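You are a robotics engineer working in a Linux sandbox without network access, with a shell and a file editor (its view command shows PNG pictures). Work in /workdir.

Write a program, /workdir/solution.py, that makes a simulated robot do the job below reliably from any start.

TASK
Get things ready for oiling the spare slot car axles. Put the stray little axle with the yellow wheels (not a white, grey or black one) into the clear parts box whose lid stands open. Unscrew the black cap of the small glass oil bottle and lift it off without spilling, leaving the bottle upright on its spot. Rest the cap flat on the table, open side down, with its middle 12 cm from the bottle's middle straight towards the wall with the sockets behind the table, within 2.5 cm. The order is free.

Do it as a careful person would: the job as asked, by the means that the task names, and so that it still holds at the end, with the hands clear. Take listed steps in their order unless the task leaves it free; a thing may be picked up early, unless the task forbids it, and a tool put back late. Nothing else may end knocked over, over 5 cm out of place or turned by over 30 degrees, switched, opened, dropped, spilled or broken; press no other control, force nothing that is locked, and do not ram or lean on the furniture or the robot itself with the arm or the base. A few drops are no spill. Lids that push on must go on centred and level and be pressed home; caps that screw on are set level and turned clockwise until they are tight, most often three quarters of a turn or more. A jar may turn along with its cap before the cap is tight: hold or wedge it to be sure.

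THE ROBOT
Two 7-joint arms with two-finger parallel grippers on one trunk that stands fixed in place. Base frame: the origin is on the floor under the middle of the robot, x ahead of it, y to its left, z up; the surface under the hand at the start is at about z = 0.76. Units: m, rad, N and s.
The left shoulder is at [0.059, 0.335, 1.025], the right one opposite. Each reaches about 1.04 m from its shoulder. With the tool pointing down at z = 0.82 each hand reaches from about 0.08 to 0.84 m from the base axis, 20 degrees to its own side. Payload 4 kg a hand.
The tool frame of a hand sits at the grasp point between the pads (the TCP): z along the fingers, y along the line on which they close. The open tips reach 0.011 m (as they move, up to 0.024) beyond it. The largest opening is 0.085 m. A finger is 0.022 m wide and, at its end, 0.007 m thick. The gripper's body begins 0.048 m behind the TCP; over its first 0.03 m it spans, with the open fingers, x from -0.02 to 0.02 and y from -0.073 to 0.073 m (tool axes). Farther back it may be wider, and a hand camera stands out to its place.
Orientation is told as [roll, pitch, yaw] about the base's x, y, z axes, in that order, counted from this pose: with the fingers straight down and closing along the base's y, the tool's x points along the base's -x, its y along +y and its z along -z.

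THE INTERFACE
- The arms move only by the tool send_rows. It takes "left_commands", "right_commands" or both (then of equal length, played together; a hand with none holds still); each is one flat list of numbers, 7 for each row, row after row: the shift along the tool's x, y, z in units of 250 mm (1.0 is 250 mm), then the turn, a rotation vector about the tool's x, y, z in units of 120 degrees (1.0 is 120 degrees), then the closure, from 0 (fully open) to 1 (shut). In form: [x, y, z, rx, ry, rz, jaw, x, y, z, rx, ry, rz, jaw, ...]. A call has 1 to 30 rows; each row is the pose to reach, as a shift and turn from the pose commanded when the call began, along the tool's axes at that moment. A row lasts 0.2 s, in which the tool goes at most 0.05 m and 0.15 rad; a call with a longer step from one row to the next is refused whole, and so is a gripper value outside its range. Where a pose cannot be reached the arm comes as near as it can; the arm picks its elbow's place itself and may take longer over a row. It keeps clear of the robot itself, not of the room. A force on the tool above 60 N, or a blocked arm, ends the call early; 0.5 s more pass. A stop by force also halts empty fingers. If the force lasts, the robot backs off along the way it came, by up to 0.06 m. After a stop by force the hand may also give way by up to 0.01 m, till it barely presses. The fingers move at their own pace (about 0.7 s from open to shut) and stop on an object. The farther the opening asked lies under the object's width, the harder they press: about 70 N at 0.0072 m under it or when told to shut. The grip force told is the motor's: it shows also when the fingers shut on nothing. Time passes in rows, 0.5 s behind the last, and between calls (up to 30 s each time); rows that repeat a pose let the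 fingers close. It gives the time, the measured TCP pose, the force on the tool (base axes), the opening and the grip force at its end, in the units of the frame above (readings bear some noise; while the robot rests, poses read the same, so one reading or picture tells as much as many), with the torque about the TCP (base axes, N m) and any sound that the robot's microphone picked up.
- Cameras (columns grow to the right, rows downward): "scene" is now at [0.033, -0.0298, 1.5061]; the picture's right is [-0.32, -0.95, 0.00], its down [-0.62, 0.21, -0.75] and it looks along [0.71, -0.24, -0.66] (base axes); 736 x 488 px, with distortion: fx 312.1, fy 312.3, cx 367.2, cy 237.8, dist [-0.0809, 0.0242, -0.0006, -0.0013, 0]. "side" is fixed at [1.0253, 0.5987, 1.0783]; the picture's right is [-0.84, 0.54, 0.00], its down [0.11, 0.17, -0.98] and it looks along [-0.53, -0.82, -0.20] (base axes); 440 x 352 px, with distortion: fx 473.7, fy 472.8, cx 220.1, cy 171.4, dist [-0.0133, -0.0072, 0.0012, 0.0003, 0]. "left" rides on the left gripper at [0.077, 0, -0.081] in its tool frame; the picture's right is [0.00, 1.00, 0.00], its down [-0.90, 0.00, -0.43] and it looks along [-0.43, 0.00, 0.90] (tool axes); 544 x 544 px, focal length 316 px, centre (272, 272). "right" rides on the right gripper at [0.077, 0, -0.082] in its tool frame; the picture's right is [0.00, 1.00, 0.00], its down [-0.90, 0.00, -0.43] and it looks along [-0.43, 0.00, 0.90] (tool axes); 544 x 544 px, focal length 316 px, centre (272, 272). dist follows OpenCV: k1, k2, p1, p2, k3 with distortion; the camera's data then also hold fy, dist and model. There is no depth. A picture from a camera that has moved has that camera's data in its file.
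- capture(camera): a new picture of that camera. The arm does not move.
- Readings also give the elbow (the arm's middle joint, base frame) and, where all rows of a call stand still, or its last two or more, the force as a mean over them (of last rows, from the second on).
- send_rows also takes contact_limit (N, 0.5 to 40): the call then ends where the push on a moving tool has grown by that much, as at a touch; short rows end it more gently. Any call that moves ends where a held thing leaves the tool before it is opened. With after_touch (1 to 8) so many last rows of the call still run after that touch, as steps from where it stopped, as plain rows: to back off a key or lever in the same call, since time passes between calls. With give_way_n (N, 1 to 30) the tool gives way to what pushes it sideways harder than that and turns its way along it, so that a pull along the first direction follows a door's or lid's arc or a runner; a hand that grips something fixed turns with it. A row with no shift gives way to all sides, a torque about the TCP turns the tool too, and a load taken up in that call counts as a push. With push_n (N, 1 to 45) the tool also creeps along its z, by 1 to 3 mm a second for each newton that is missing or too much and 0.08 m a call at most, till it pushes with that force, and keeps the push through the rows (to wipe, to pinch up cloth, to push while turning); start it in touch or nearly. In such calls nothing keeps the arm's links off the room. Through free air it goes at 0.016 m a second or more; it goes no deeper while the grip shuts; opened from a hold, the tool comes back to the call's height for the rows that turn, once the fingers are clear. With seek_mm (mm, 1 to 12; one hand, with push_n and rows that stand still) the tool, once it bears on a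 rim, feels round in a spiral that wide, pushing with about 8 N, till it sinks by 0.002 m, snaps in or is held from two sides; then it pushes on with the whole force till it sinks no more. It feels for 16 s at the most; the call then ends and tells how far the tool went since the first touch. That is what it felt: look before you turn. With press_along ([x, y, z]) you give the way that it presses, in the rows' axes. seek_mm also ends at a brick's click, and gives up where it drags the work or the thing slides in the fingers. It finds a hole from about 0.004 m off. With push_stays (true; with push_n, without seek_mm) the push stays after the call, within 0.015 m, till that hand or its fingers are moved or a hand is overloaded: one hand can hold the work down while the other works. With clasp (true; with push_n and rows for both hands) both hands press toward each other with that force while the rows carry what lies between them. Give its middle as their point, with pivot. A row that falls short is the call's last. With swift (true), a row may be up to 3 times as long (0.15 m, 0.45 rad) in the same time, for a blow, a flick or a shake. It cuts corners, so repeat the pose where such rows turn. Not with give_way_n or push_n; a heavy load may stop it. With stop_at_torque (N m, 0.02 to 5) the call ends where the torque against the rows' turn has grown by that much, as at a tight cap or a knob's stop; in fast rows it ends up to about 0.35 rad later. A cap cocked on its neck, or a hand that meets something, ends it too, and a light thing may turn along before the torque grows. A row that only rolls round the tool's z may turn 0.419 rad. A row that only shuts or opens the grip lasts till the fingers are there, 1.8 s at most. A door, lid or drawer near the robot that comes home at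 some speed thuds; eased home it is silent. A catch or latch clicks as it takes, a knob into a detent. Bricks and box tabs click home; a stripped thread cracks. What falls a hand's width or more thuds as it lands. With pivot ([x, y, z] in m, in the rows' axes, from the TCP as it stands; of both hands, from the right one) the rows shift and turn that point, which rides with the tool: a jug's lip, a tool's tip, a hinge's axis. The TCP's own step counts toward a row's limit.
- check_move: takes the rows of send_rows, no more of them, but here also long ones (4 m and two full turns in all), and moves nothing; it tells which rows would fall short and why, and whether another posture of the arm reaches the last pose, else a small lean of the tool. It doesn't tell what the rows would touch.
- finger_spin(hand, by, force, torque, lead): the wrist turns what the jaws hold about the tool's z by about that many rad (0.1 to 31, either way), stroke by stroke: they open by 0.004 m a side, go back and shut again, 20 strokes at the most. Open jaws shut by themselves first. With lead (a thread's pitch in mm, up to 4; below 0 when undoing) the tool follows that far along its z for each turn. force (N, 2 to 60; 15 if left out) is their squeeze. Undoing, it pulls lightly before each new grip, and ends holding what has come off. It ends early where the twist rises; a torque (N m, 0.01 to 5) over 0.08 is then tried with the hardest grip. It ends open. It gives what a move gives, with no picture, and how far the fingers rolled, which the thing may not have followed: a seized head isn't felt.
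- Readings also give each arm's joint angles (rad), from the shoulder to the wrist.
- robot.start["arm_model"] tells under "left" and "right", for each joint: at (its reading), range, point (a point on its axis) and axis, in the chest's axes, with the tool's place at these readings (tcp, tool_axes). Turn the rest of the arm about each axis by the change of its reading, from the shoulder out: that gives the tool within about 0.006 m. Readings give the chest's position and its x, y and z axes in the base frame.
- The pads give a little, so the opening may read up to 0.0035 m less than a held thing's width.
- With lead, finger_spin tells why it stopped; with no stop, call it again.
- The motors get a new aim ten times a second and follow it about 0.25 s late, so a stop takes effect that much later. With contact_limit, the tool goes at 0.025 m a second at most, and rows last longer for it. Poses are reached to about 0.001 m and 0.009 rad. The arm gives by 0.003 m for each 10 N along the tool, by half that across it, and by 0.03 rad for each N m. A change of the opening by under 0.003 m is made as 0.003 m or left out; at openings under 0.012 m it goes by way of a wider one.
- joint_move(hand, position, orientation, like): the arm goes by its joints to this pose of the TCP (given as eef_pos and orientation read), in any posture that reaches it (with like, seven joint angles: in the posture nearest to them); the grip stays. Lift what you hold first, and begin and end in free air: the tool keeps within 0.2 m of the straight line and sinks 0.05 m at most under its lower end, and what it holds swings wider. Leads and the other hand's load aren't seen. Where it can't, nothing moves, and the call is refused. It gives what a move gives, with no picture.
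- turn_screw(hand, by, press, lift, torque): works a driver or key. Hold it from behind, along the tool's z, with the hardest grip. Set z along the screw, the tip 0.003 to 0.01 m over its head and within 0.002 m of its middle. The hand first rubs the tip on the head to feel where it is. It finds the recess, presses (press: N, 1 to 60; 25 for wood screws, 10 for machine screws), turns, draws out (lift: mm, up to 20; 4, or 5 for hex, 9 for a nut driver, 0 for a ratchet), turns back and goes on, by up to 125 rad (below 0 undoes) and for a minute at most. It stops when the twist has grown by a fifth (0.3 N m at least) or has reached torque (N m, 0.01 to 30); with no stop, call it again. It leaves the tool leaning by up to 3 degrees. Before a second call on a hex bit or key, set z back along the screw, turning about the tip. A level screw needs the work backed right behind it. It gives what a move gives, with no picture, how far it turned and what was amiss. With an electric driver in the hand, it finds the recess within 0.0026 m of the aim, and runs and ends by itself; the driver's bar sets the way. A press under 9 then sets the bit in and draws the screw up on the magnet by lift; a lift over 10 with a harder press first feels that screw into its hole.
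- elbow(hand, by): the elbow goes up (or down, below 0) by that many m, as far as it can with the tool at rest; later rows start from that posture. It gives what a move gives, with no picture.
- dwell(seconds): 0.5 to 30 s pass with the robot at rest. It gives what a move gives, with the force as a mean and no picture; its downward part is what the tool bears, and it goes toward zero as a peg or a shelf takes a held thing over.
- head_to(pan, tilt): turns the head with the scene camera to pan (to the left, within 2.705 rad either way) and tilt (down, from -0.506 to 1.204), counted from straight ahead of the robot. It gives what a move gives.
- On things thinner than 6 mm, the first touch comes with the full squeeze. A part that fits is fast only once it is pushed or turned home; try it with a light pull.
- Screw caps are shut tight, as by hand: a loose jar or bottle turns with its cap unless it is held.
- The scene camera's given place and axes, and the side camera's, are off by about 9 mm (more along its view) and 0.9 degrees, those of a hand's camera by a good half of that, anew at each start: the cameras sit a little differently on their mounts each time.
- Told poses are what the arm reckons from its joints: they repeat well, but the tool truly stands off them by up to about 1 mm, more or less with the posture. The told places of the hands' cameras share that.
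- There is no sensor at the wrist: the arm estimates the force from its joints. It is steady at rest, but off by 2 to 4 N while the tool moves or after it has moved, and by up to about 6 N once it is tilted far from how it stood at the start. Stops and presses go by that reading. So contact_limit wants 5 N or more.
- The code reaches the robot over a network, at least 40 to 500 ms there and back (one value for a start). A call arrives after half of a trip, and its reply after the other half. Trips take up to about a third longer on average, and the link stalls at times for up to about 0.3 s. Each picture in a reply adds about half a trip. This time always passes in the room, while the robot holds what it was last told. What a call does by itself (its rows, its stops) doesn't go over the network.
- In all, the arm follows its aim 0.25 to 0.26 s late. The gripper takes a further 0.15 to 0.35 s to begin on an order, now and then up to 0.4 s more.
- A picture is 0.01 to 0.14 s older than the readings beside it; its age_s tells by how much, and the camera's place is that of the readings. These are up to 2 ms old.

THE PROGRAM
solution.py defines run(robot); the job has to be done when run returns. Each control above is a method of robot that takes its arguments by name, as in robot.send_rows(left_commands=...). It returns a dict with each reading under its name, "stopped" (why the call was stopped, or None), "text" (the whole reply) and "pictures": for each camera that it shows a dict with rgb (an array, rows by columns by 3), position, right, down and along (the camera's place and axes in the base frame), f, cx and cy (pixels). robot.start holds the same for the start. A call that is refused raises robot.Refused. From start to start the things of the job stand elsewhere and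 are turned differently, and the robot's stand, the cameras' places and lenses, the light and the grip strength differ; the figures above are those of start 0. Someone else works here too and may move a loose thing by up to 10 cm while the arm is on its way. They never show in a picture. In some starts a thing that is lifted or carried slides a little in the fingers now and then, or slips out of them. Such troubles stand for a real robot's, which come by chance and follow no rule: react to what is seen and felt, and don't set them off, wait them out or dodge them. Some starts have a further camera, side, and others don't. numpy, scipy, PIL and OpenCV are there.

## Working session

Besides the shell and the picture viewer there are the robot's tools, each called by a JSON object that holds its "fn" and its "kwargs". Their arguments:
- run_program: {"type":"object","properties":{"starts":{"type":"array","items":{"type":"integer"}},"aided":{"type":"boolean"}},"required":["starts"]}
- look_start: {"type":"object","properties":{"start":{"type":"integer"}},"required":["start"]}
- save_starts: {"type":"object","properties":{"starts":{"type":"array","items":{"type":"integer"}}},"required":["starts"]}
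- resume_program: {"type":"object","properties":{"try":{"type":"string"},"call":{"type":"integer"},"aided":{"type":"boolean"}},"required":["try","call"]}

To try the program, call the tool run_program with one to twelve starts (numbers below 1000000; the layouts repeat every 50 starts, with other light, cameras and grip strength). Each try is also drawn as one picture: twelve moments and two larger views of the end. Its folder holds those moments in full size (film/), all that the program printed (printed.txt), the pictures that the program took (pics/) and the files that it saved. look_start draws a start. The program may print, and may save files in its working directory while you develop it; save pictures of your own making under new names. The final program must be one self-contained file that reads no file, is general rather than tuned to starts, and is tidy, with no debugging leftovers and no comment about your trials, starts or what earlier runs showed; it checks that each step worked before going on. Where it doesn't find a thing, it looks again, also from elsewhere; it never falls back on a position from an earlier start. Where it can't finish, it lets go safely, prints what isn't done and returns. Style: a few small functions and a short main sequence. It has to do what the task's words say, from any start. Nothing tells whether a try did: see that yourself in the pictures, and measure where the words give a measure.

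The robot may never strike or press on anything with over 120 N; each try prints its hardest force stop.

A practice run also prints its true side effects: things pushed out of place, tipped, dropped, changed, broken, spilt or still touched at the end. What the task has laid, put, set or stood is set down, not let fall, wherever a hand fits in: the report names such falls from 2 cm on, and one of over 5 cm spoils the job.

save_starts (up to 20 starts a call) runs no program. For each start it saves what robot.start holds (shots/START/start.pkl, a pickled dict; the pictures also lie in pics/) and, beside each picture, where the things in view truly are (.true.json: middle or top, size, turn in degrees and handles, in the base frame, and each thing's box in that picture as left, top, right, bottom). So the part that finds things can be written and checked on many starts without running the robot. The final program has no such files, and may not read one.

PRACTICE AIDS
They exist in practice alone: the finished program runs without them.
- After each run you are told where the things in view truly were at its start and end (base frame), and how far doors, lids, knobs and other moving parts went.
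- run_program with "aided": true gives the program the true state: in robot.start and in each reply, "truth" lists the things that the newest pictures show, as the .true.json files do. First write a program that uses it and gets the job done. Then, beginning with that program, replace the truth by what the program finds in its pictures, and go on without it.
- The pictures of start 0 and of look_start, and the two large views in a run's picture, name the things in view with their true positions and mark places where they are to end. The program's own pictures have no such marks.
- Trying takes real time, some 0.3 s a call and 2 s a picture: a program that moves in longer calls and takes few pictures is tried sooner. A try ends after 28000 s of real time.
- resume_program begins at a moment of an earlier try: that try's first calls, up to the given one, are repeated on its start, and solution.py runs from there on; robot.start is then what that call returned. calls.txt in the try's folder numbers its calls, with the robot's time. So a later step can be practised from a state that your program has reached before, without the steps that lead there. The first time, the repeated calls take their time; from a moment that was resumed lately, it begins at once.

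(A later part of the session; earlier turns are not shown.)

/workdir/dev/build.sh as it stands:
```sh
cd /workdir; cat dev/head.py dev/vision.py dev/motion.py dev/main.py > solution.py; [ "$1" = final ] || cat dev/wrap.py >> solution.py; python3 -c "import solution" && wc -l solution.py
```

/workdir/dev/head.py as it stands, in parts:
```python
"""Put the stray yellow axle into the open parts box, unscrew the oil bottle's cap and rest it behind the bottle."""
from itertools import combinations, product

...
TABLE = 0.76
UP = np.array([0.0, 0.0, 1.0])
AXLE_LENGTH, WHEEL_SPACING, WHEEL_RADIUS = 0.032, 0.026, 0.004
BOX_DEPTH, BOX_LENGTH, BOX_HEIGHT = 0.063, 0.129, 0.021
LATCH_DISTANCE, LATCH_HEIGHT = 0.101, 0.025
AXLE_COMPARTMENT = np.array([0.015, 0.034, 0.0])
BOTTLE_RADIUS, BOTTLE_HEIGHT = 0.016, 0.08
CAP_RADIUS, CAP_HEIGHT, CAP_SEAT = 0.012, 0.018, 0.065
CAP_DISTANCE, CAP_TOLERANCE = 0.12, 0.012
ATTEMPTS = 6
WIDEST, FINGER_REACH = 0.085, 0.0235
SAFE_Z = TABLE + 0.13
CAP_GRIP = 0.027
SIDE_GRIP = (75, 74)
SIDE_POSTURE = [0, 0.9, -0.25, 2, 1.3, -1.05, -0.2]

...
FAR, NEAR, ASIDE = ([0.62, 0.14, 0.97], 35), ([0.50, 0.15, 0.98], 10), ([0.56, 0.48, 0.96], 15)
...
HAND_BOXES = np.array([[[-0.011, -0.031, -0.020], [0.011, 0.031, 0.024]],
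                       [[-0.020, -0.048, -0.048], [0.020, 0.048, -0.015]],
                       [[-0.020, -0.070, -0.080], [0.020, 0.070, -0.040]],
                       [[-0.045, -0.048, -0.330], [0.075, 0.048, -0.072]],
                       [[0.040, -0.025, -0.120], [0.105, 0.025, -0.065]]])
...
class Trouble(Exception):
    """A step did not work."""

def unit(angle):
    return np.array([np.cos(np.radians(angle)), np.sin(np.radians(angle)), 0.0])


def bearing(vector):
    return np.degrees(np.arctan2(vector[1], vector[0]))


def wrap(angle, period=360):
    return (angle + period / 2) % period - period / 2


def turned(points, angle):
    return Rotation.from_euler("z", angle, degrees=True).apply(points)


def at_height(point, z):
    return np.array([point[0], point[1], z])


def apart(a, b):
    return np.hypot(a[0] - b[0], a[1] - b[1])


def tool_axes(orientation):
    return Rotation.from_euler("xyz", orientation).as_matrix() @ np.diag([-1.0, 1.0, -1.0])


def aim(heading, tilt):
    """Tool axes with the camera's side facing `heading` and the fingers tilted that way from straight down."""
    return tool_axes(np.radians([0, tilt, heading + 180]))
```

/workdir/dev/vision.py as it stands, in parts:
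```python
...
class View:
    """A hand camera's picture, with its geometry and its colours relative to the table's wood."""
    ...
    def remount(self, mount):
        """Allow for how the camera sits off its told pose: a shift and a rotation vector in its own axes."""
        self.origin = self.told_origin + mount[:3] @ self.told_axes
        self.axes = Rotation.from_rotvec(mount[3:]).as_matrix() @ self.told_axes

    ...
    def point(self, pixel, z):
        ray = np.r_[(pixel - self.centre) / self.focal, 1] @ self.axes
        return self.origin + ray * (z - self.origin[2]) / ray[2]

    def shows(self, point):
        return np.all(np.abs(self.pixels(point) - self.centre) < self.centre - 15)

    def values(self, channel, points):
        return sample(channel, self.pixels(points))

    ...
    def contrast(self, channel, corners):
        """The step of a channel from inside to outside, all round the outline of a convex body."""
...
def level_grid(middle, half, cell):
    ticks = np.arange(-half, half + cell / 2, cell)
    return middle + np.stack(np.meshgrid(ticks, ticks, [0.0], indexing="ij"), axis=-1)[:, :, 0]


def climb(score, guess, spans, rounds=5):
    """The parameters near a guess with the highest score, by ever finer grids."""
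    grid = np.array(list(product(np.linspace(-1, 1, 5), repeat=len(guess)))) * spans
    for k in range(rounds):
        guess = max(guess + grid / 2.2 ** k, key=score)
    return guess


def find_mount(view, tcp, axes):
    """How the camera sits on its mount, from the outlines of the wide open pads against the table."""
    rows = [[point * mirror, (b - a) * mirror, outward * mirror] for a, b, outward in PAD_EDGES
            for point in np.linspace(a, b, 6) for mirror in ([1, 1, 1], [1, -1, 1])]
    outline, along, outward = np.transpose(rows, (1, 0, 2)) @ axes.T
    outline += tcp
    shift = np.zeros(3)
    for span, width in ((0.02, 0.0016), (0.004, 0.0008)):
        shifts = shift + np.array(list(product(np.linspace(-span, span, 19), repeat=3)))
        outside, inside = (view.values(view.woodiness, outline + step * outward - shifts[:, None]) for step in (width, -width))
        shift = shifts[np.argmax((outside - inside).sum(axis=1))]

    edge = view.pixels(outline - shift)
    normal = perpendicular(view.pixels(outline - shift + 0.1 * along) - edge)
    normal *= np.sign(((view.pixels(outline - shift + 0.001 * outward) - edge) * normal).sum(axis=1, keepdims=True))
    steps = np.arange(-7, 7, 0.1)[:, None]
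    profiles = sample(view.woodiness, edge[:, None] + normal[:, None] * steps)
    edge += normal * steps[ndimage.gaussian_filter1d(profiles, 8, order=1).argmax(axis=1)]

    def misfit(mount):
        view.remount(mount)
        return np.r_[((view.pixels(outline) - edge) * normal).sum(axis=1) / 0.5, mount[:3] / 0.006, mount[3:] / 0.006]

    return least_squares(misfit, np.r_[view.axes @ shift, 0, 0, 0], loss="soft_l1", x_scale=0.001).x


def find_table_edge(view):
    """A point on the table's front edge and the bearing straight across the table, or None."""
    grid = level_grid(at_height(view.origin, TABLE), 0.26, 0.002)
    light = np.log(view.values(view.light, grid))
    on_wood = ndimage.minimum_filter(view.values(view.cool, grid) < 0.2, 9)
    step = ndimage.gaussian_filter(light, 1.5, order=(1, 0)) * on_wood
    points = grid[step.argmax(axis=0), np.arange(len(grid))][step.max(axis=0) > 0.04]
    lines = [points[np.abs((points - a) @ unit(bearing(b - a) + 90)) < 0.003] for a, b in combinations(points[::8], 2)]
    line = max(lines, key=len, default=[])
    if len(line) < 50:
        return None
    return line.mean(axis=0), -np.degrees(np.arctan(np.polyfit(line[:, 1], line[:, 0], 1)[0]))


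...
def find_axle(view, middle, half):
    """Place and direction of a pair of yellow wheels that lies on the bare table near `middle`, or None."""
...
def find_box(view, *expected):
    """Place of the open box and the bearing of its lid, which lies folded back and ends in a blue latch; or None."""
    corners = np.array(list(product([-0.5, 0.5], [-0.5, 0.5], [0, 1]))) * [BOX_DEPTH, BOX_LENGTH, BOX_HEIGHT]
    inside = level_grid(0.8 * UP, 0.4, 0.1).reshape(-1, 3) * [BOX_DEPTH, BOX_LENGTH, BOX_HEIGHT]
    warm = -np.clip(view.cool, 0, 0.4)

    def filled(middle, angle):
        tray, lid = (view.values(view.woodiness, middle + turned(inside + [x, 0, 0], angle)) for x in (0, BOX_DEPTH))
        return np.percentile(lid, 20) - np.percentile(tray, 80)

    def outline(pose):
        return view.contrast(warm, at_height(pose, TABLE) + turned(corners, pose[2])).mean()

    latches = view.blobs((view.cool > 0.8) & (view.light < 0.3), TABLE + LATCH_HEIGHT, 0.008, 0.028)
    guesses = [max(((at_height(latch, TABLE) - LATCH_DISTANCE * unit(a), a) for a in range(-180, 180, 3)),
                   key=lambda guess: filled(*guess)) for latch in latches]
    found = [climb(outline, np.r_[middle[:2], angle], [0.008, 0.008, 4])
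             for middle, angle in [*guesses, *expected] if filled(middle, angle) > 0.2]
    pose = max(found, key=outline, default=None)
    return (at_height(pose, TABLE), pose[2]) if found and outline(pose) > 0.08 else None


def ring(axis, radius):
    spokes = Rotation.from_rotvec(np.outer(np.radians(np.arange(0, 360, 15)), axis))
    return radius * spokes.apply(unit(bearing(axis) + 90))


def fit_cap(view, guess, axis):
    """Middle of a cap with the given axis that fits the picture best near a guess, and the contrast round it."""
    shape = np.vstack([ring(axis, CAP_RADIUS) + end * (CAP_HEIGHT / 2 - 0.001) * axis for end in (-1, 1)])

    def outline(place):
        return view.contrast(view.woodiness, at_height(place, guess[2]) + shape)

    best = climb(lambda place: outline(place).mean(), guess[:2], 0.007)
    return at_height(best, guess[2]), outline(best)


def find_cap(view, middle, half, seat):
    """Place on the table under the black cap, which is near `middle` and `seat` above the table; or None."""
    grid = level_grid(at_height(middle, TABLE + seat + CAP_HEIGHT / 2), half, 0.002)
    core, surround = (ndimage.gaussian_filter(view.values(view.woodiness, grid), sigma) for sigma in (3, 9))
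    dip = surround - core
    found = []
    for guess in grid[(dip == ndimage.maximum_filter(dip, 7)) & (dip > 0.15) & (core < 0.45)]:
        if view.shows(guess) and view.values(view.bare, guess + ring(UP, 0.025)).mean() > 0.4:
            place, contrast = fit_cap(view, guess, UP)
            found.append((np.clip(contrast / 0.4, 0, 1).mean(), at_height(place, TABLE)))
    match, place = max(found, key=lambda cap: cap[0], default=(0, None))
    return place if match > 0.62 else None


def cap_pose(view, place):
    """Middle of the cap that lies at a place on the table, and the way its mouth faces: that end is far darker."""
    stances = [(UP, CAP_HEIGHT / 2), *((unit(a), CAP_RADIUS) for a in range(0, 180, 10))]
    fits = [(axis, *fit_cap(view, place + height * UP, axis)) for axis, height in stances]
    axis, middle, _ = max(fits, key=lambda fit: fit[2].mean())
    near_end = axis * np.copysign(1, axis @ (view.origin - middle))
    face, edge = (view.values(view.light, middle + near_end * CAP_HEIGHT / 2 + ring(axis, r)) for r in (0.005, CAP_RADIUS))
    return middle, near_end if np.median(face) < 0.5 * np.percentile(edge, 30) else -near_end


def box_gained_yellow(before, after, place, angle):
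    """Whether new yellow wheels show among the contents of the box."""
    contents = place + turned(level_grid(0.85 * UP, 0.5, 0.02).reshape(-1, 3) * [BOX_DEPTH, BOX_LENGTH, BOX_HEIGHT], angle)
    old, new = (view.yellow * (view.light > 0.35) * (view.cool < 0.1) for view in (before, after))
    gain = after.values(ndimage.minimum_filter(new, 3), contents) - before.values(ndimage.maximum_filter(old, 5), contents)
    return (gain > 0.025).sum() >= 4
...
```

```bash
cd /workdir && python3 - <<'E'
s=open('dev/vision.py').read()
i=s.index('def fit_cap(')
s=s[:i]+'''def fit_cap(view, guess, axis):
    """How well, from 0 to 1, the outline of a cap with this axis fits near a guess, and where its middle then is."""
    shape = np.vstack([ring(axis, CAP_RADIUS - 0.0003) + end * (CAP_HEIGHT / 2 - 0.0005) * axis for end in (-1, 1)])

    def outline(place):
        return view.contrast(view.woodiness, at_height(place, guess[2]) + shape)

    best = climb(lambda place: outline(place).mean(), guess[:2], 0.007)
    return np.tanh(outline(best) / 0.22).mean(), at_height(best, guess[2])


def find_cap(view, middle, half, seat):
    """Place on the table under the black cap, which is near `middle` and `seat` above the table; or None."""
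    grid = level_grid(at_height(middle, TABLE + seat + CAP_HEIGHT / 2), half, 0.002)
    core, surround = (ndimage.gaussian_filter(view.values(view.woodiness, grid), sigma) for sigma in (3, 9))
    dip = surround - core
    caps = []
    for guess in grid[(dip == ndimage.maximum_filter(dip, 7)) & (dip > 0.15) & (core < 0.45)]:
        free = view.values(view.bare, guess + ring(UP, 0.027)).mean()
        if view.shows(guess) and free > 0.7:
            match, place = fit_cap(view, guess, UP)
            if match > 0.5:
                caps.append((match + free, at_height(place, TABLE)))
    return max(caps, key=lambda cap: cap[0])[1] if caps else None


def cap_pose(views, place):
    """From two close pictures, the middle of the cap on the table and the way its dark mouth faces; or None."""
    poses = []
    for axis, height in [(UP, CAP_HEIGHT / 2), *((unit(a), CAP_RADIUS) for a in range(0, 180, 12))]:
        matches, middles = zip(*(fit_cap(view, place + height * UP, axis) for view in views))
        poses.append((np.mean(matches), np.mean(middles, axis=0), axis))
    match, middle, axis = max(poses, key=lambda pose: pose[0])
    view, end = max(product(views, (axis, -axis)), key=lambda sight: (sight[0].origin - middle) @ sight[1])
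    face = view.values(view.light, middle + end * CAP_HEIGHT / 2 + ring(axis, 0.005))
    return (middle, end if np.median(face) < 0.15 else -end) if match > 0.7 else None


def box_gained_yellow(before, after, place, angle):
    """Whether new yellow wheels show among the contents of the box."""
    contents = place + turned(level_grid(0.85 * UP, 0.5, 0.02).reshape(-1, 3) * BOX_SIZE, angle)
    old, new = (view.yellow * (view.light > 0.35) * (view.cool < 0.1) for view in (before, after))
    old, new = ndimage.maximum_filter(old, 5), ndimage.minimum_filter(new, 3)
    return np.sum(after.values(new, contents) - before.values(old, contents) > 0.025) >= 4


def compare_bottle(before, after, bottle):
    """From two pictures of the bottle's side: whether it stands where it stood, and whether its cap is gone."""
    across = unit(bearing(bottle - before.origin) + 90)
    body = bottle + [x * across + z * UP for x, z in product(np.linspace(-0.025, 0.025, 26), np.linspace(0, 0.06, 31))]
    neck = bottle + (CAP_SEAT + CAP_HEIGHT / 2) * UP + ring(UP, 0.006)
    return (np.corrcoef(before.values(before.light, body), after.values(after.light, body))[0, 1] > 0.4,
            after.values(after.light, neck).mean() > 1.5 * before.values(before.light, neck).mean())
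'''
s=s.replace("[BOX_DEPTH, BOX_LENGTH, BOX_HEIGHT]","BOX_SIZE").replace("(0, BOX_DEPTH)","(0, BOX_SIZE[0])")
open('dev/vision.py','w').write(s)
h=open('dev/head.py').read()
h=h.replace("BOX_DEPTH, BOX_LENGTH, BOX_HEIGHT = 0.063, 0.129, 0.021","BOX_SIZE = np.array([0.063, 0.129, 0.021])")
h=h.replace("AXLE_COMPARTMENT = np.array([0.015, 0.034, 0.0])","AXLE_COMPARTMENT = np.array([0.015, 0.034, 0.029])")
h=h.replace("from itertools import combinations, product","from contextlib import contextmanager\nfrom itertools import chain, combinations, product")
h=h.replace("CAP_GRIP = 0.027\n","CAP_GRIP = 0.027\nCAP_PINCH = np.array([-0.002, 0.0, FINGER_REACH])\n")
h=h.replace('''def unit(angle):''','''@contextmanager
def tolerated():
    try:
        yield
    except Trouble as trouble:
        print("Trouble:", trouble)


def first(findings, what):
    for found in findings:
        if found is not None:
            return found
    raise Trouble(f"{what} is not to be seen")


def unit(angle):''')
open('dev/head.py','w').write(h)
E
cat > dev/motion.py <<'E'


# ---------------------------------------------------------------- moving

class Hand:
    """One arm, whose pose is a position, a heading and a tilt. Both hands share the latest readings."""

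    def __init__(self, robot, name, readings):
        self.robot, self.name, self.readings = robot, name, readings
        self.side = 1 if name == "left" else -1
        self.gap, self.load, self.mount = WIDEST, None, np.zeros(6)
        self.heading, self.tilt = -180.0 * self.side, 0.0
        model = robot.start["arm_model"][name]
        shoulder, elbow, wrist = np.array(model["point"])[[1, 3, 5]]
        self.shoulder = shoulder + readings["chest position"]
        self.arm_length = np.linalg.norm(elbow - shoulder) + np.linalg.norm(wrist - elbow)
        self.hand_length = np.linalg.norm(model["tcp"] - wrist)

    position = property(lambda self: np.array(self.readings[self.name + "_eef_pos"]))
    axes = property(lambda self: tool_axes(self.readings[self.name + "_orientation"]))
    opening = property(lambda self: self.readings[self.name + "_opening"])

    def look(self):
        return View(self.robot.capture(camera=self.name)["pictures"][self.name], self.mount)

    def slack(self, position, heading, tilt):
        """How much reach the arm has to spare at a pose."""
        wrist = position - self.hand_length * aim(heading, tilt)[:, 2]
        return self.arm_length - np.linalg.norm(wrist - self.shoulder)

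    def call(self, control, heading, **arguments):
        """Run a control that ends near the given heading, and tell why it stopped early."""
        try:
            self.readings.update(getattr(self.robot, control)(**arguments))
        except self.robot.Refused as refusal:
            raise Trouble(f"the {self.name} arm refused to move ({refusal})") from None
        _, self.tilt, yaw = np.degrees(self.readings[self.name + "_orientation"])
        self.heading = heading + wrap(yaw + 180 - heading)
        if self.load and self.opening < self.gap + 0.002:
            lost, self.load = self.load, None
            raise Trouble(f"{lost} is not in the {self.name} hand")
        return self.readings["stopped"]

    def play(self, steps, heading, **options):
        rows = [[*shift / 0.25, *np.degrees(turn) / 120, 1 - self.gap / WIDEST] for shift, turn in steps]
        return self.call("send_rows", heading, **{self.name + "_commands": np.ravel(rows).tolist()}, **options)

    def grip(self, gap, load=None):
        self.gap, self.load = min(gap, WIDEST), load
        self.play(np.zeros((2, 2, 3)), self.heading)

    def grasp(self, load, width, squeeze):
        self.grip(width - squeeze, load)
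        if self.opening > width + 0.003:
            raise Trouble(f"the {self.name} hand has no proper grip on {load}")

    def go(self, position, heading, tilt, step=0.035, **options):
        """Move in a straight line. With a contact_limit the move may end at a touch."""
        begin, end = np.r_[self.position, self.heading, self.tilt], np.r_[position, heading, tilt]
        count = int(max(np.linalg.norm((end - begin)[:3]) / step, np.linalg.norm((end - begin)[3:]) / 7)) + 1
        for poses in np.array_split(np.linspace(begin, end, count + 1)[1:], count // 29 + 1):
            here, axes = self.position, self.axes
            steps = [((pose[:3] - here) @ axes, Rotation.from_matrix(axes.T @ aim(*pose[3:])).as_rotvec())
                     for pose in [*poses, poses[-1]]]
            stopped = self.play(steps, poses[-1, 3], **options)
            if stopped and options:
                return
            if stopped or np.linalg.norm(self.position - poses[-1, :3]) > 0.008:
                raise Trouble(f"the {self.name} hand did not arrive ({stopped or 'out of reach'})")

    def swing(self, position, heading, tilt, posture):
        """Move by the joints, high above the table, into the posture nearest to the given one."""
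        self.rise(SWING_Z)
        pose = dict(position=position.tolist(), orientation=np.radians([0, tilt, wrap(heading + 180)]).tolist())
        stopped = self.call("joint_move", heading, hand=self.name, like=posture, **pose)
        if stopped:
            raise Trouble(f"the {self.name} arm was stopped ({stopped})")

    def rise(self, z):
        """Go up to a height, drawing in as far as the arm's reach demands."""
        if self.position[2] < z - 0.005:
            above = at_height(self.position, z)
            lack = max(0, 0.01 - self.slack(above, self.heading, self.tilt))
            self.go(above + lack * unit(bearing(self.shoulder - above)), self.heading, self.tilt)

    def visit(self, viewpoint):
        """Go to a viewpoint with open fingers and an untwisted arm."""
        position, tilt = viewpoint[0] * np.array([1, self.side, 1]), viewpoint[1]
        self.release()
        self.rise(SAFE_Z)
        self.gap = WIDEST
        if abs(self.heading) > 60 or abs(self.readings[self.name + "_joint angles"][2]) > 0.9:
            outward = self.side * np.radians(bearing(position - self.shoulder))
            self.swing(position, 0, tilt, [-outward, 0.6, 0, 1.5, 0, 1 - np.radians(tilt), outward])
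        if np.linalg.norm(self.position - position) > 0.005 or self.opening < WIDEST - 0.002:
            self.go(position, 0, tilt)

    def set_down(self, lowest):
        """Lower the load until it touches or the tool is down at `lowest`, and open the fingers a little."""
        self.go(at_height(self.position, lowest), self.heading, self.tilt, step=0.003, contact_limit=6)
        self.grip(self.opening + 0.009)

    def release(self):
        """Set down any load where it is. A hand that lies round the bottle also draws back."""
        if self.load:
            self.set_down(TABLE + 0.015)
        if self.tilt > SIDE_GRIP[1] - 4 and self.position[2] < TABLE + 0.043:
            self.grip(WIDEST)
            self.go(self.position - SIDE_STANDOFF * self.axes[:, 2], *SIDE_GRIP, step=0.015)


def make_way(hands, hand):
    for other in hands:
        if other is not hand:
            other.visit(ASIDE)


def survey(hands, *viewpoints):
    """Pictures of the table from the given viewpoints, each with the place on the table at its centre."""
    for viewpoint, hand in product(viewpoints, hands):
        for other in sorted(hands, key=lambda other: -other.position[2]):
            if other.position[2] < SWING_Z + 0.005:
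                other.visit(viewpoint)
        hand.visit(viewpoint)
        view = hand.look()
        yield view, view.point(view.centre, TABLE)


def clearance(position, heading, tilt, bottle):
    """The room between a hand at this pose and the bottle."""
    column = bottle + np.linspace(0, BOTTLE_HEIGHT - 0.005, 9)[:, None] * UP
    local = ((column - position) @ aim(heading, tilt))[:, None]
    outside = np.maximum(np.maximum(HAND_BOXES[:, 0] - local, local - HAND_BOXES[:, 1]), 0)
    return np.linalg.norm(outside, axis=2).min() - BOTTLE_RADIUS


def effort(hand, position, heading, tilt, bottle):
    """How awkward a pose at the table is for a hand; infinite where it is out of reach or meets the bottle."""
    turn = abs(heading - bearing(position - hand.shoulder))
    slack = min(hand.slack(at_height(position, z), heading, tilt) for z in (position[2], SAFE_Z))
    room = clearance(position, heading, tilt, bottle)
    if turn > 135 or slack < 0.01 or room < 0.003:
        return np.inf
    risk = 2500 * max(0, 0.02 - room) + 500 * max(0, 0.04 - slack)
    return abs(tilt) + 0.15 * turn + 100 * apart(position, hand.shoulder) + risk


def choose(hands, options, bottle):
    """The hand and the option, a list of poses, that take the least effort. The other hand makes way."""
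    plans = [(sum(effort(hand, *pose, bottle) for pose in poses), hand, poses) for hand, poses in product(hands, options)]
    least, hand, poses = min(plans, key=lambda plan: plan[0])
    if least == np.inf:
        raise Trouble("neither hand can get there")
    make_way(hands, hand)
    return hand, poses


def pose_for(place, held, heading, tilt):
    """The pose that brings the point `held`, in tool axes, to a place."""
    return place - aim(heading, tilt) @ held, heading, tilt


def travel(hand, pose, lift, bottle):
    """Go to `lift` above a pose: at that height, or as much higher as it takes to pass the bottle."""
    position, heading, tilt = pose
    for z in np.arange(position[2] + lift, SWING_Z, 0.02):
        way = np.linspace([*hand.position[:2], z, hand.heading, hand.tilt], [*position[:2], z, heading, tilt], 40)
        if min(clearance(stage[:3], *stage[3:], bottle) for stage in way) > 0.012:
            break
    hand.rise(z)
    hand.go(at_height(position, z), heading, tilt)
    if z > position[2] + lift:
        hand.go(position + lift * UP, heading, tilt)
E
cat > dev/main.py <<'E'


# ---------------------------------------------------------------- finding things

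def get_bearings(hands):
    """Calibrate the hand cameras. Gives the bearing of the wall, straight across the table."""
    for hand in hands:
        hand.visit(FAR)
        hand.mount = find_mount(hand.look(), hand.position, hand.axes)
    return first((find_table_edge(view) for view, _ in survey(hands, FAR, NEAR, ASIDE)), "the table's edge")


def look_at_bottle(left, place):
    left.go(place + BOTTLE_SIGHT, CAP_HEADING, 0)
    return find_cap(left.look(), place, 0.05, CAP_SEAT)


def locate_bottle(hands):
    left = hands[0]
    for view, middle in survey(hands, NEAR, FAR, ASIDE):
        place = find_cap(view, middle, 0.25, CAP_SEAT)
        if place is not None and left.slack(place + BOTTLE_SIGHT, CAP_HEADING, 0) > 0:
            make_way(hands, left)
            place = look_at_bottle(left, place)
            if place is not None:
                return place
    raise Trouble("the capped bottle is not to be seen within reach")


def locate_cap(hands, expected, bottle):
    """Middle and mouth of the loose cap: looked for where it is expected, then all over the table."""
    sightings = (find_cap(view, middle, 0.25, 0) for view, middle in survey(hands, FAR, NEAR, ASIDE))
    for place in chain([expected], (place for place in sightings if place is not None)):
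        with tolerated():
            options = [[(place + 0.07 * UP, heading + turn, tilt) for turn in (30, -30)]
                       for heading, tilt in product(range(-120, 121, 20), range(0, 41, 10))]
            hand, poses = choose(hands, options, bottle)
            hand.gap, views = WIDEST, []
            for pose in poses:
                travel(hand, pose, 0, bottle)
                views.append(hand.look())
            return first([cap_pose(views, place)], "the cap")
    raise Trouble("the cap is nowhere on the table")


# ---------------------------------------------------------------- the axle

def pinch_point(tilt):
    """Where in tool axes the axle's middle lies when the fingertips pinch its ends just above the table."""
    sin, cos = np.sin(np.radians(tilt)), np.cos(np.radians(tilt))
    inset = min(0.006, 0.002 / max(sin, 1e-6))
    return np.array([inset - 0.011, 0.0, FINGER_REACH - (0.0034 - inset * sin) / cos])


def pick_axle(hands, place, direction, bottle):
    """Pinch the axle by its ends, looking twice on the way down. Gives the hand and where it holds the axle."""
    headings = wrap(direction + 90, 180) + np.array([-180, 0, 180])
    options = [[pose_for(place, pinch_point(tilt), heading, tilt)] for heading, tilt in product(headings, range(0, 51, 10))]
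    hand, [(position, heading, tilt)] = choose(hands, options, bottle)
    hand.gap = AXLE_LENGTH + 0.014
    for z, leeway in ((SAFE_Z, 0.008), (position[2] + 0.035, 0.004)):
        hand.go(at_height(position, z), heading, tilt)
        seen, direction = first([find_axle(hand.look(), place, 0.04)], "the axle")
        skew = wrap(direction + 90 - heading, 180)
        if apart(seen, place) > leeway or abs(skew) > 12:
            raise Trouble("the axle is no longer where it was")
        place = seen
        position, heading, tilt = pose_for(place, pinch_point(tilt), heading + skew, tilt)
    hand.go(position, heading, tilt, step=0.012)
    hand.grasp("the axle", AXLE_LENGTH, 0.005)
    return hand, pinch_point(tilt)


def box_pose(hand, held, box, angle):
    """The pose that holds the axle just over the other axles in the box."""
    poses = [pose_for(box + turned(AXLE_COMPARTMENT, angle), held, wrap(angle, 180), tilt) for tilt in range(20, 70, 5)]
    return next((pose for pose in poses if hand.slack(pose[0] + 0.02 * UP, *pose[1:]) > 0.02), poses[-1])


def lay_in_box(hand, held, box, bottle):
    position, heading, tilt = box_pose(hand, held, *box)
    in_front = position - 0.065 * unit(heading) + 0.012 * UP, heading, tilt
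    travel(hand, in_front, 0, bottle)
    before = hand.look()
    box = first([find_box(before, box)], "the open box")
    position, heading, tilt = box_pose(hand, held, *box)
    with tolerated():
        hand.go(position + 0.012 * UP, heading, tilt)
        hand.set_down(position[2])
    hand.rise(position[2] + 0.02)
    hand.go(*in_front)
    if hand.load or not box_gained_yellow(before, hand.look(), *box):
        raise Trouble("the axle does not show in the box")


def put_axle_in_box(hands):
    box = first((find_box(view) for view, _ in survey(hands, FAR, ASIDE, NEAR)), "the open box")
    axle = first((find_axle(view, middle, 0.3) for view, middle in survey(hands, NEAR, FAR, ASIDE)), "the axle")
    bottle = locate_bottle(hands)
    hand, held = pick_axle(hands, *axle, bottle)
    lay_in_box(hand, held, box, bottle)


# ---------------------------------------------------------------- the bottle and its cap

def hold_bottle(hands):
    """Grip the bottle from the side with the right hand while the left watches. Gives its place and a picture of it."""
    left, right = hands
    bottle = locate_bottle(hands)
    along = aim(*SIDE_GRIP)[:, 2]
    hold = 0.025 * UP - 0.008 * along
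    right.swing(at_height(bottle - 0.28 * along, SWING_Z), *SIDE_GRIP, SIDE_POSTURE)
    for standoff in (0.16, SIDE_STANDOFF):
        right.go(bottle + hold - standoff * along, *SIDE_GRIP)
        seen = first([look_at_bottle(left, bottle)], "the bottle")
        if apart(seen, bottle) > 0.008:
            raise Trouble("the bottle is no longer where it was")
        bottle = seen
    view = right.look()
    right.go(bottle + hold, *SIDE_GRIP, step=0.015)
    right.grip(2 * BOTTLE_RADIUS + 0.006)
    right.grasp("the bottle", 2 * BOTTLE_RADIUS, 0.01)
    return bottle, view


def unscrew(left, bottle):
    left.gap = 2 * CAP_RADIUS + 0.02
    left.go(at_height(bottle, SAFE_Z), CAP_HEADING, 0)
    left.go(bottle + (CAP_SEAT + CAP_GRIP) * UP, CAP_HEADING, 0, step=0.012)
    stopped = left.call("finger_spin", CAP_HEADING, hand=left.name, by=-20, force=30, torque=1.5, lead=-3)
    if "come off" not in (stopped or ""):
        left.grip(left.gap)
        raise Trouble(f"the cap is still on its thread ({stopped})")
    left.gap, left.load = 2 * CAP_RADIUS - 0.006, "the cap"
    left.go(left.position + 0.018 * UP, left.heading, 0, step=0.008)


def lower_cap(left, bottle, wall):
    """Set the cap down on its goal, or as near to it round the bottle as the upright hand reaches."""
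    places = [bottle + CAP_DISTANCE * unit(wall + turn) + (CAP_GRIP + 0.013) * UP for turn in range(0, 121, 5)]
    place = next((place for place in places if left.slack(place, 0, 0) > 0.003), places[-1])
    left.go(at_height(bottle + 0.6 * (place - bottle), left.position[2]), 20, 0)
    left.go(place, bearing(place - bottle), 0)
    left.release()


def take_cap_off(hands, wall):
    """Gives the bottle's place, and whether it still stands there."""
    left, right = hands
    bottle, before = hold_bottle(hands)
    with tolerated():
        unscrew(left, bottle)
        lower_cap(left, bottle, wall)
    let_go([left])
    with tolerated():
        right.release()
    standing, opened = compare_bottle(before, right.look(), bottle)
    if not opened:
        raise Trouble("the cap is still on the bottle")
    return bottle, standing


def move_cap(hands, cap, mouth, goal, bottle):
    """Carry the loose cap to its goal, giving it a quarter turn towards mouth down where it lies otherwise."""
    around = range(-180, 181, 30)
    if mouth[2] < 0:
        grips = product(around, [(tilt, tilt) for tilt in (0, 15, 30, 45)])
    elif mouth[2] > 0:
        grips = product(around, [(60, -30), (-30, 60)])
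    else:
        grips = [(bearing(mouth) + 180 * k, (-30, 60) if k % 2 else (60, -30)) for k in range(-2, 3)]
    options = [[pose_for(cap, CAP_PINCH, heading, tilts[0]), pose_for(goal + CAP_RADIUS * UP, CAP_PINCH, final, tilts[1])]
               for (heading, tilts), final in product(grips, around)]
    hand, (pick, place) = choose(hands, options, bottle)
    hand.gap = 2 * CAP_RADIUS + 0.02
    travel(hand, pick, 0.06, bottle)
    hand.go(*pick, step=0.005, contact_limit=8)
    hand.grasp("the cap", 2 * CAP_RADIUS, 0.006)
    travel(hand, place, 0.03, bottle)
    let_go([hand])


def settle_cap(hands, bottle, wall):
    """Check the cap, and put it right until it rests on its goal with its mouth down."""
    goal = bottle + CAP_DISTANCE * unit(wall)
    for _ in range(ATTEMPTS):
        cap, mouth = locate_cap(hands, goal, bottle)
        if mouth[2] < 0 and apart(cap, goal) < CAP_TOLERANCE:
            return
        with tolerated():
            move_cap(hands, cap, mouth, goal, bottle)
        let_go(hands)
    raise Trouble("the cap could not be put right")


# ---------------------------------------------------------------- the job

def let_go(hands):
    for hand in hands:
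        with tolerated():
            hand.release()
            hand.rise(SAFE_Z)


def attempt(step, hands, *arguments):
    """Try a step until it works, letting go safely after each failure."""
    for _ in range(ATTEMPTS):
        with tolerated():
            return step(hands, *arguments)
        let_go(hands)
    raise Trouble(f"giving up after {ATTEMPTS} attempts")


def run(robot):
    readings = dict(robot.start)
    hands = [Hand(robot, name, readings) for name in ("left", "right")]
    done = dict.fromkeys(["axle in the box", "bottle open and upright on its spot", "cap at rest behind the bottle"], False)
    with tolerated():
        wall = attempt(get_bearings, hands)
        with tolerated():
            attempt(put_axle_in_box, hands)
            done["axle in the box"] = True
        bottle, done["bottle open and upright on its spot"] = attempt(take_cap_off, hands, wall)
        settle_cap(hands, bottle, wall)
        done["cap at rest behind the bottle"] = True
    for hand in hands:
        with tolerated():
            hand.visit(ASIDE)
    for part in done:
        print("Done:" if done[part] else "Not done:", part)
E
python3 - <<'E'
s=open('/workdir/dev/vision.py').read()
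s=s.replace('''"""A point on the table's front edge and the bearing straight across the table, or None."""''','''"""The bearing straight across the table, square to its front edge; or None."""''')
s=s.replace('''    if len(line) < 50:
        return None
    return line.mean(axis=0), -np.degrees(np.arctan(np.polyfit(line[:, 1], line[:, 0], 1)[0]))
''','''    return -np.degrees(np.arctan(np.polyfit(line[:, 1], line[:, 0], 1)[0])) if len(line) >= 50 else None
''')
s=s.replace('''    shift = np.zeros(3)
    for span''','''    view.remount(np.zeros(6))
    shift = np.zeros(3)
    for span''')
open('/workdir/dev/vision.py','w').write(s)
E
sh dev/build.sh
```

```text
766 solution.py
```

{"fn": "run_program", "kwargs": {"starts": [31,32,33,34,35,36]}}

```text
start 31: the program crashed; ended at 0 s after 0 calls; force stops 0; side effects: none; picture: runs/015_start31/film.png
truly, at the start (base frame, m): front axle middle [0.593, -0.173, 0.764], turned 6.0 degrees; parts box middle [0.879, -0.053, 0.77], turned -90.0 degrees; axle oil bottle middle [0.59, 0.03, 0.8], turned -90.0 degrees; lid middle [0.59, 0.03, 0.834], turned -90.0 degrees; work table front strip top [0.625, -0.05, 0.76], turned -90.0 degrees; throttle plunger middle [0.872, 0.22, 0.81], slid to -0.0 (shut 0.0, open 0.013)
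truly, at the end (base frame, m): front axle middle [0.593, -0.173, 0.764], turned 6.0 degrees; parts box middle [0.879, -0.053, 0.77], turned -90.0 degrees; axle oil bottle middle [0.59, 0.03, 0.8], turned -90.0 degrees; lid middle [0.59, 0.03, 0.834], turned -90.0 degrees; work table front strip top [0.625, -0.05, 0.76], turned -90.0 degrees; throttle plunger middle [0.872, 0.22, 0.81], slid to -0.0 (shut 0.0, open 0.013)
truly, parts that move: throttle plunger slides from 0 (shut) to 13 (open) mm: -0 at the start, -0 to -0 on the way, -0 at the end
Traceback (most recent call last):
  File "solution.py", line 765, in run
    try: _run(Spy(robot))
         ~~~~^^^^^^^^^^^^
  File "solution.py", line 719, in run
    wall = attempt(get_bearings, hands)
  File "solution.py", line 709, in attempt
    return step(hands, *arguments)
  File "solution.py", line 508, in get_bearings
    hand.visit(FAR)
    ~~~~~~~~~~^^^^^
  File "solution.py", line 421, in visit
    self.swing(position, 0, tilt, [-outward, 0.6, 0, 1.5, 0, 1 - np.radians(tilt), outward])
    ~~~~~~~~~~^^^^^^^^^^^^^^^^^^^^^^^^^^^^^^^^^^^^^^^^^^^^^^^^^^^^^^^^^^^^^^^^^^^^^^^^^^^^^^
  File "solution.py", line 400, in swing
    self.rise(SWING_Z)
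              ^^^^^^^
NameError: name 'SWING_Z' is not defined

start 32: the program crashed; ended at 0 s after 0 calls; force stops 0; side effects: none; picture: runs/015_start32/film.png
truly, at the start (base frame, m): front axle middle [0.622, -0.169, 0.764], turned -102.0 degrees; parts box middle [0.779, -0.003, 0.77], turned -90.0 degrees; axle oil bottle middle [0.49, 0.08, 0.8], turned -90.0 degrees; lid middle [0.49, 0.08, 0.834], turned -90.0 degrees; work table front strip top [0.525, 0.0, 0.76], turned -90.0 degrees; throttle plunger middle [0.772, 0.27, 0.81], slid to -0.0 (shut 0.0, open 0.013)
truly, at the end (base frame, m): front axle middle [0.622, -0.169, 0.764], turned -102.0 degrees; parts box middle [0.779, -0.003, 0.77], turned -90.0 degrees; axle oil bottle middle [0.49, 0.08, 0.8], turned -90.0 degrees; lid middle [0.49, 0.08, 0.834], turned -90.0 degrees; work table front strip top [0.525, 0.0, 0.76], turned -90.0 degrees; throttle plunger middle [0.772, 0.27, 0.81], slid to -0.0 (shut 0.0, open 0.013)
truly, parts that move: throttle plunger slides from 0 (shut) to 13 (open) mm: -0 at the start, -0 to -0 on the way, -0 at the end
Traceback (most recent call last):
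  File "solution.py", line 765, in run
    try: _run(Spy(robot))
         ~~~~^^^^^^^^^^^^
  File "solution.py", line 719, in run
    wall = attempt(get_bearings, hands)
  File "solution.py", line 709, in attempt
    return step(hands, *arguments)
  File "solution.py", line 508, in get_bearings
    hand.visit(FAR)
    ~~~~~~~~~~^^^^^
  File "solution.py", line 421, in visit
    self.swing(position, 0, tilt, [-outward, 0.6, 0, 1.5, 0, 1 - np.radians(tilt), outward])
    ~~~~~~~~~~^^^^^^^^^^^^^^^^^^^^^^^^^^^^^^^^^^^^^^^^^^^^^^^^^^^^^^^^^^^^^^^^^^^^^^^^^^^^^^
  File "solution.py", line 400, in swing
    self.rise(SWING_Z)
              ^^^^^^^
NameError: name 'SWING_Z' is not defined

start 33: the program crashed; ended at 0 s after 0 calls; force stops 0; side effects: none; picture: runs/015_start33/film.png
truly, at the start (base frame, m): front axle middle [0.593, -0.32, 0.764], turned -173.0 degrees; parts box middle [0.829, -0.003, 0.77], turned -90.0 degrees; axle oil bottle middle [0.54, 0.08, 0.8], turned -90.0 degrees; lid middle [0.54, 0.08, 0.834], turned -90.0 degrees; work table front strip top [0.575, 0.0, 0.76], turned -90.0 degrees; scorched armature middle [0.799, -0.268, 0.768], turned -98.0 degrees; split tyre middle [0.805, -0.235, 0.767], turned -90.0 degrees; parts tray middle [0.825, -0.27, 0.767], turned -90.0 degrees; chipped motor magnet middle [0.843, -0.225, 0.768], turned -90.0 degrees; motor armature middle [0.846, -0.262, 0.768], turned -70.0 degrees; motor armature middle [0.814, -0.055, 0.765], turned 165.0 degrees; rear wheelset middle [0.838, -0.305, 0.769], turned -115.0 degrees; motor armature middle [0.81, -0.047, 0.765], turned -165.0 degrees; motor armature middle [0.816, -0.045, 0.774], turned -152.0 degrees; motor armature middle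 [0.824, -0.051, 0.769], turned -101.0 degrees; brush holder middle [0.838, -0.055, 0.769], turned -90.0 degrees
truly, at the end (base frame, m): front axle middle [0.593, -0.32, 0.764], turned -173.0 degrees; parts box middle [0.829, -0.003, 0.77], turned -90.0 degrees; axle oil bottle middle [0.54, 0.08, 0.8], turned -90.0 degrees; lid middle [0.54, 0.08, 0.834], turned -90.0 degrees; work table front strip top [0.575, 0.0, 0.76], turned -90.0 degrees; scorched armature middle [0.799, -0.268, 0.768], turned -98.0 degrees; split tyre middle [0.805, -0.235, 0.767], turned -90.0 degrees; parts tray middle [0.825, -0.27, 0.767], turned -90.0 degrees; chipped motor magnet middle [0.843, -0.225, 0.768], turned -90.0 degrees; motor armature middle [0.846, -0.262, 0.768], turned -70.0 degrees; motor armature middle [0.814, -0.055, 0.765], turned 165.0 degrees; rear wheelset middle [0.838, -0.305, 0.769], turned -115.0 degrees; motor armature middle [0.81, -0.047, 0.765], turned -165.0 degrees; motor armature middle [0.816, -0.045, 0.774], turned -152.0 degrees; motor armature middle [0.824, -0.051, 0.769], turned -101.0 degrees; brush holder middle [0.838, -0.055, 0.769], turned -90.0 degrees
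Traceback (most recent call last):
  File "solution.py", line 765, in run
    try: _run(Spy(robot))
         ~~~~^^^^^^^^^^^^
  File "solution.py", line 719, in run
    wall = attempt(get_bearings, hands)
  File "solution.py", line 709, in attempt
    return step(hands, *arguments)
  File "solution.py", line 508, in get_bearings
    hand.visit(FAR)
    ~~~~~~~~~~^^^^^
  File "solution.py", line 421, in visit
    self.swing(position, 0, tilt, [-outward, 0.6, 0, 1.5, 0, 1 - np.radians(tilt), outward])
    ~~~~~~~~~~^^^^^^^^^^^^^^^^^^^^^^^^^^^^^^^^^^^^^^^^^^^^^^^^^^^^^^^^^^^^^^^^^^^^^^^^^^^^^^
  File "solution.py", line 400, in swing
    self.rise(SWING_Z)
              ^^^^^^^
NameError: name 'SWING_Z' is not defined

start 34: the program crashed; ended at 0 s after 0 calls; force stops 0; side effects: none; picture: runs/015_start34/film.png
truly, at the start (base frame, m): front axle middle [0.526, -0.322, 0.764], turned 158.0 degrees; parts box middle [0.779, -0.003, 0.77], turned -90.0 degrees; axle oil bottle middle [0.49, 0.08, 0.8], turned -90.0 degrees; lid middle [0.49, 0.08, 0.834], turned -90.0 degrees; work table front strip top [0.525, 0.0, 0.76], turned -90.0 degrees; scorched armature middle [0.749, -0.268, 0.768], turned -98.0 degrees; split tyre middle [0.755, -0.235, 0.767], turned -90.0 degrees; parts tray middle [0.775, -0.27, 0.767], turned -90.0 degrees; chipped motor magnet middle [0.793, -0.225, 0.768], turned -90.0 degrees; rear wheelset middle [0.788, -0.305, 0.769], turned -115.0 degrees; motor armature middle [0.796, -0.262, 0.768], turned -70.0 degrees; brush holder middle [0.788, -0.055, 0.769], turned -90.0 degrees; slot car tyre middle [0.758, 0.005, 0.771], turned -75.0 degrees; body clip middle [0.802, -0.05, 0.769], turned -90.0 degrees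; parts brush middle [0.73, -0.51, 0.768], turned -82.0 degrees; slot car chassis middle [0.786, -0.015, 0.771], turned -90.0 degrees
truly, at the end (base frame, m): front axle middle [0.526, -0.322, 0.764], turned 158.0 degrees; parts box middle [0.779, -0.003, 0.77], turned -90.0 degrees; axle oil bottle middle [0.49, 0.08, 0.8], turned -90.0 degrees; lid middle [0.49, 0.08, 0.834], turned -90.0 degrees; work table front strip top [0.525, 0.0, 0.76], turned -90.0 degrees; scorched armature middle [0.749, -0.268, 0.768], turned -98.0 degrees; split tyre middle [0.755, -0.235, 0.767], turned -90.0 degrees; parts tray middle [0.775, -0.27, 0.767], turned -90.0 degrees; chipped motor magnet middle [0.793, -0.225, 0.768], turned -90.0 degrees; rear wheelset middle [0.788, -0.305, 0.769], turned -115.0 degrees; motor armature middle [0.796, -0.262, 0.768], turned -70.0 degrees; brush holder middle [0.788, -0.055, 0.769], turned -90.0 degrees; slot car tyre middle [0.758, 0.005, 0.771], turned -75.0 degrees; body clip middle [0.802, -0.05, 0.769], turned -90.0 degrees; parts brush middle [0.73, -0.51, 0.768], turned -82.0 degrees; slot car chassis middle [0.786, -0.015, 0.771], turned -90.0 degrees
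Traceback (most recent call last):
  File "solution.py", line 765, in run
    try: _run(Spy(robot))
         ~~~~^^^^^^^^^^^^
  File "solution.py", line 719, in run
    wall = attempt(get_bearings, hands)
  File "solution.py", line 709, in attempt
    return step(hands, *arguments)
  File "solution.py", line 508, in get_bearings
    hand.visit(FAR)
    ~~~~~~~~~~^^^^^
  File "solution.py", line 421, in visit
    self.swing(position, 0, tilt, [-outward, 0.6, 0, 1.5, 0, 1 - np.radians(tilt), outward])
    ~~~~~~~~~~^^^^^^^^^^^^^^^^^^^^^^^^^^^^^^^^^^^^^^^^^^^^^^^^^^^^^^^^^^^^^^^^^^^^^^^^^^^^^^
  File "solution.py", line 400, in swing
    self.rise(SWING_Z)
              ^^^^^^^
NameError: name 'SWING_Z' is not defined

start 35: the program crashed; ended at 0 s after 0 calls; force stops 0; side effects: none; picture: runs/015_start35/film.png
truly, at the start (base frame, m): front axle middle [0.575, -0.195, 0.764], turned -62.0 degrees; parts box middle [0.779, -0.003, 0.77], turned -90.0 degrees; axle oil bottle middle [0.49, 0.08, 0.8], turned -90.0 degrees; lid middle [0.49, 0.08, 0.834], turned -90.0 degrees; work table front strip top [0.525, 0.0, 0.76], turned -90.0 degrees; throttle plunger middle [0.772, 0.27, 0.81], slid to -0.0 (shut 0.0, open 0.013); speed controller middle [0.78, 0.27, 0.779], turned -90.0 degrees; scorched armature middle [0.749, -0.268, 0.768], turned -98.0 degrees; split tyre middle [0.755, -0.235, 0.767], turned -90.0 degrees; parts tray middle [0.775, -0.27, 0.767], turned -90.0 degrees; tarnished pickup shoe middle [0.764, 0.059, 0.764], turned -6.0 degrees; chipped motor magnet middle [0.793, -0.225, 0.768], turned -90.0 degrees; rear wheelset middle [0.788, -0.305, 0.769], turned -115.0 degrees; motor armature middle [0.796, -0.262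, 0.768], turned -70.0 degrees; box divider middle [0.764, 0.037, 0.771], turned -90.0 degrees; purple car rear wheels middle [0.73, 0.485, 0.774], turned to 0.0 degrees (shut 0.0, open 360.0)
truly, at the end (base frame, m): front axle middle [0.575, -0.195, 0.764], turned -62.0 degrees; parts box middle [0.779, -0.003, 0.77], turned -90.0 degrees; axle oil bottle middle [0.49, 0.08, 0.8], turned -90.0 degrees; lid middle [0.49, 0.08, 0.834], turned -90.0 degrees; work table front strip top [0.525, 0.0, 0.76], turned -90.0 degrees; throttle plunger middle [0.772, 0.27, 0.81], slid to -0.0 (shut 0.0, open 0.013); speed controller middle [0.78, 0.27, 0.779], turned -90.0 degrees; scorched armature middle [0.749, -0.268, 0.768], turned -98.0 degrees; split tyre middle [0.755, -0.235, 0.767], turned -90.0 degrees; parts tray middle [0.775, -0.27, 0.767], turned -90.0 degrees; tarnished pickup shoe middle [0.764, 0.059, 0.764], turned -6.0 degrees; chipped motor magnet middle [0.793, -0.225, 0.768], turned -90.0 degrees; rear wheelset middle [0.788, -0.305, 0.769], turned -115.0 degrees; motor armature middle [0.796, -0.262, 0.768], turned -70.0 degrees; box divider middle [0.764, 0.037, 0.771], turned -90.0 degrees; purple car rear wheels middle [0.73, 0.485, 0.774], turned to 0.0 degrees (shut 0.0, open 360.0)
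truly, parts that move: throttle plunger slides from 0 (shut) to 13 (open) mm: -0 at the start, -0 to -0 on the way, -0 at the end; purple car rear wheels turns from 0 (shut) to 360 (open) degrees: 0 at the start, 0 to 0 on the way, 0 at the end
Traceback (most recent call last):
  File "solution.py", line 765, in run
    try: _run(Spy(robot))
         ~~~~^^^^^^^^^^^^
  File "solution.py", line 719, in run
    wall = attempt(get_bearings, hands)
  File "solution.py", line 709, in attempt
    return step(hands, *arguments)
  File "solution.py", line 508, in get_bearings
    hand.visit(FAR)
    ~~~~~~~~~~^^^^^
  File "solution.py", line 421, in visit
    self.swing(position, 0, tilt, [-outward, 0.6, 0, 1.5, 0, 1 - np.radians(tilt), outward])
    ~~~~~~~~~~^^^^^^^^^^^^^^^^^^^^^^^^^^^^^^^^^^^^^^^^^^^^^^^^^^^^^^^^^^^^^^^^^^^^^^^^^^^^^^
  File "solution.py", line 400, in swing
    self.rise(SWING_Z)
              ^^^^^^^
NameError: name 'SWING_Z' is not defined

start 36: the program crashed; ended at 0 s after 0 calls; force stops 0; side effects: none; picture: runs/015_start36/film.png
truly, at the start (base frame, m): front axle middle [0.464, -0.195, 0.764], turned 172.0 degrees; parts box middle [0.779, -0.003, 0.77], turned -90.0 degrees; axle oil bottle middle [0.49, 0.08, 0.8], turned -90.0 degrees; lid middle [0.49, 0.08, 0.834], turned -90.0 degrees; work table front strip top [0.525, 0.0, 0.76], turned -90.0 degrees; throttle plunger middle [0.772, 0.27, 0.81], slid to -0.0 (shut 0.0, open 0.013); speed controller middle [0.78, 0.27, 0.779], turned -90.0 degrees; slot car middle [0.73, 0.505, 0.778], turned 90.0 degrees; motor end bell middle [0.767, 0.031, 0.773], turned -87.0 degrees; motor bulkhead middle [0.766, 0.02, 0.766], turned -6.0 degrees; slot car tyre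 middle [0.758, 0.005, 0.771], turned -75.0 degrees; controller lead middle [0.843, 0.23, 0.765]; front axle middle [0.786, 0.03, 0.776], turned -83.0 degrees; rear axle middle [0.792, 0.041, 0.773], turned -103.0 degrees
truly, at the end (base frame, m): front axle middle [0.464, -0.195, 0.764], turned 172.0 degrees; parts box middle [0.779, -0.003, 0.77], turned -90.0 degrees; axle oil bottle middle [0.49, 0.08, 0.8], turned -90.0 degrees; lid middle [0.49, 0.08, 0.834], turned -90.0 degrees; work table front strip top [0.525, 0.0, 0.76], turned -90.0 degrees; throttle plunger middle [0.772, 0.27, 0.81], slid to -0.0 (shut 0.0, open 0.013); speed controller middle [0.78, 0.27, 0.779], turned -90.0 degrees; slot car middle [0.73, 0.505, 0.778], turned 90.0 degrees; motor end bell middle [0.767, 0.031, 0.773], turned -87.0 degrees; motor bulkhead middle [0.766, 0.02, 0.766], turned -6.0 degrees; slot car tyre middle [0.758, 0.005, 0.771], turned -75.0 degrees; controller lead middle [0.843, 0.23, 0.765]; front axle middle [0.786, 0.03, 0.776], turned -83.0 degrees; rear axle middle [0.792, 0.041, 0.773], turned -103.0 degrees
truly, parts that move: throttle plunger slides from 0 (shut) to 13 (open) mm: -0 at the start, -0 to -0 on the way, -0 at the end
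Traceback (most recent call last):
  File "solution.py", line 765, in run
    try: _run(Spy(robot))
         ~~~~^^^^^^^^^^^^
  File "solution.py", line 719, in run
    wall = attempt(get_bearings, hands)
  File "solution.py", line 709, in attempt
    return step(hands, *arguments)
  File "solution.py", line 508, in get_bearings
    hand.visit(FAR)
    ~~~~~~~~~~^^^^^
  File "solution.py", line 421, in visit
    self.swing(position, 0, tilt, [-outward, 0.6, 0, 1.5, 0, 1 - np.radians(tilt), outward])
    ~~~~~~~~~~^^^^^^^^^^^^^^^^^^^^^^^^^^^^^^^^^^^^^^^^^^^^^^^^^^^^^^^^^^^^^^^^^^^^^^^^^^^^^^
  File "solution.py", line 400, in swing
    self.rise(SWING_Z)
              ^^^^^^^
NameError: name 'SWING_Z' is not defined
```

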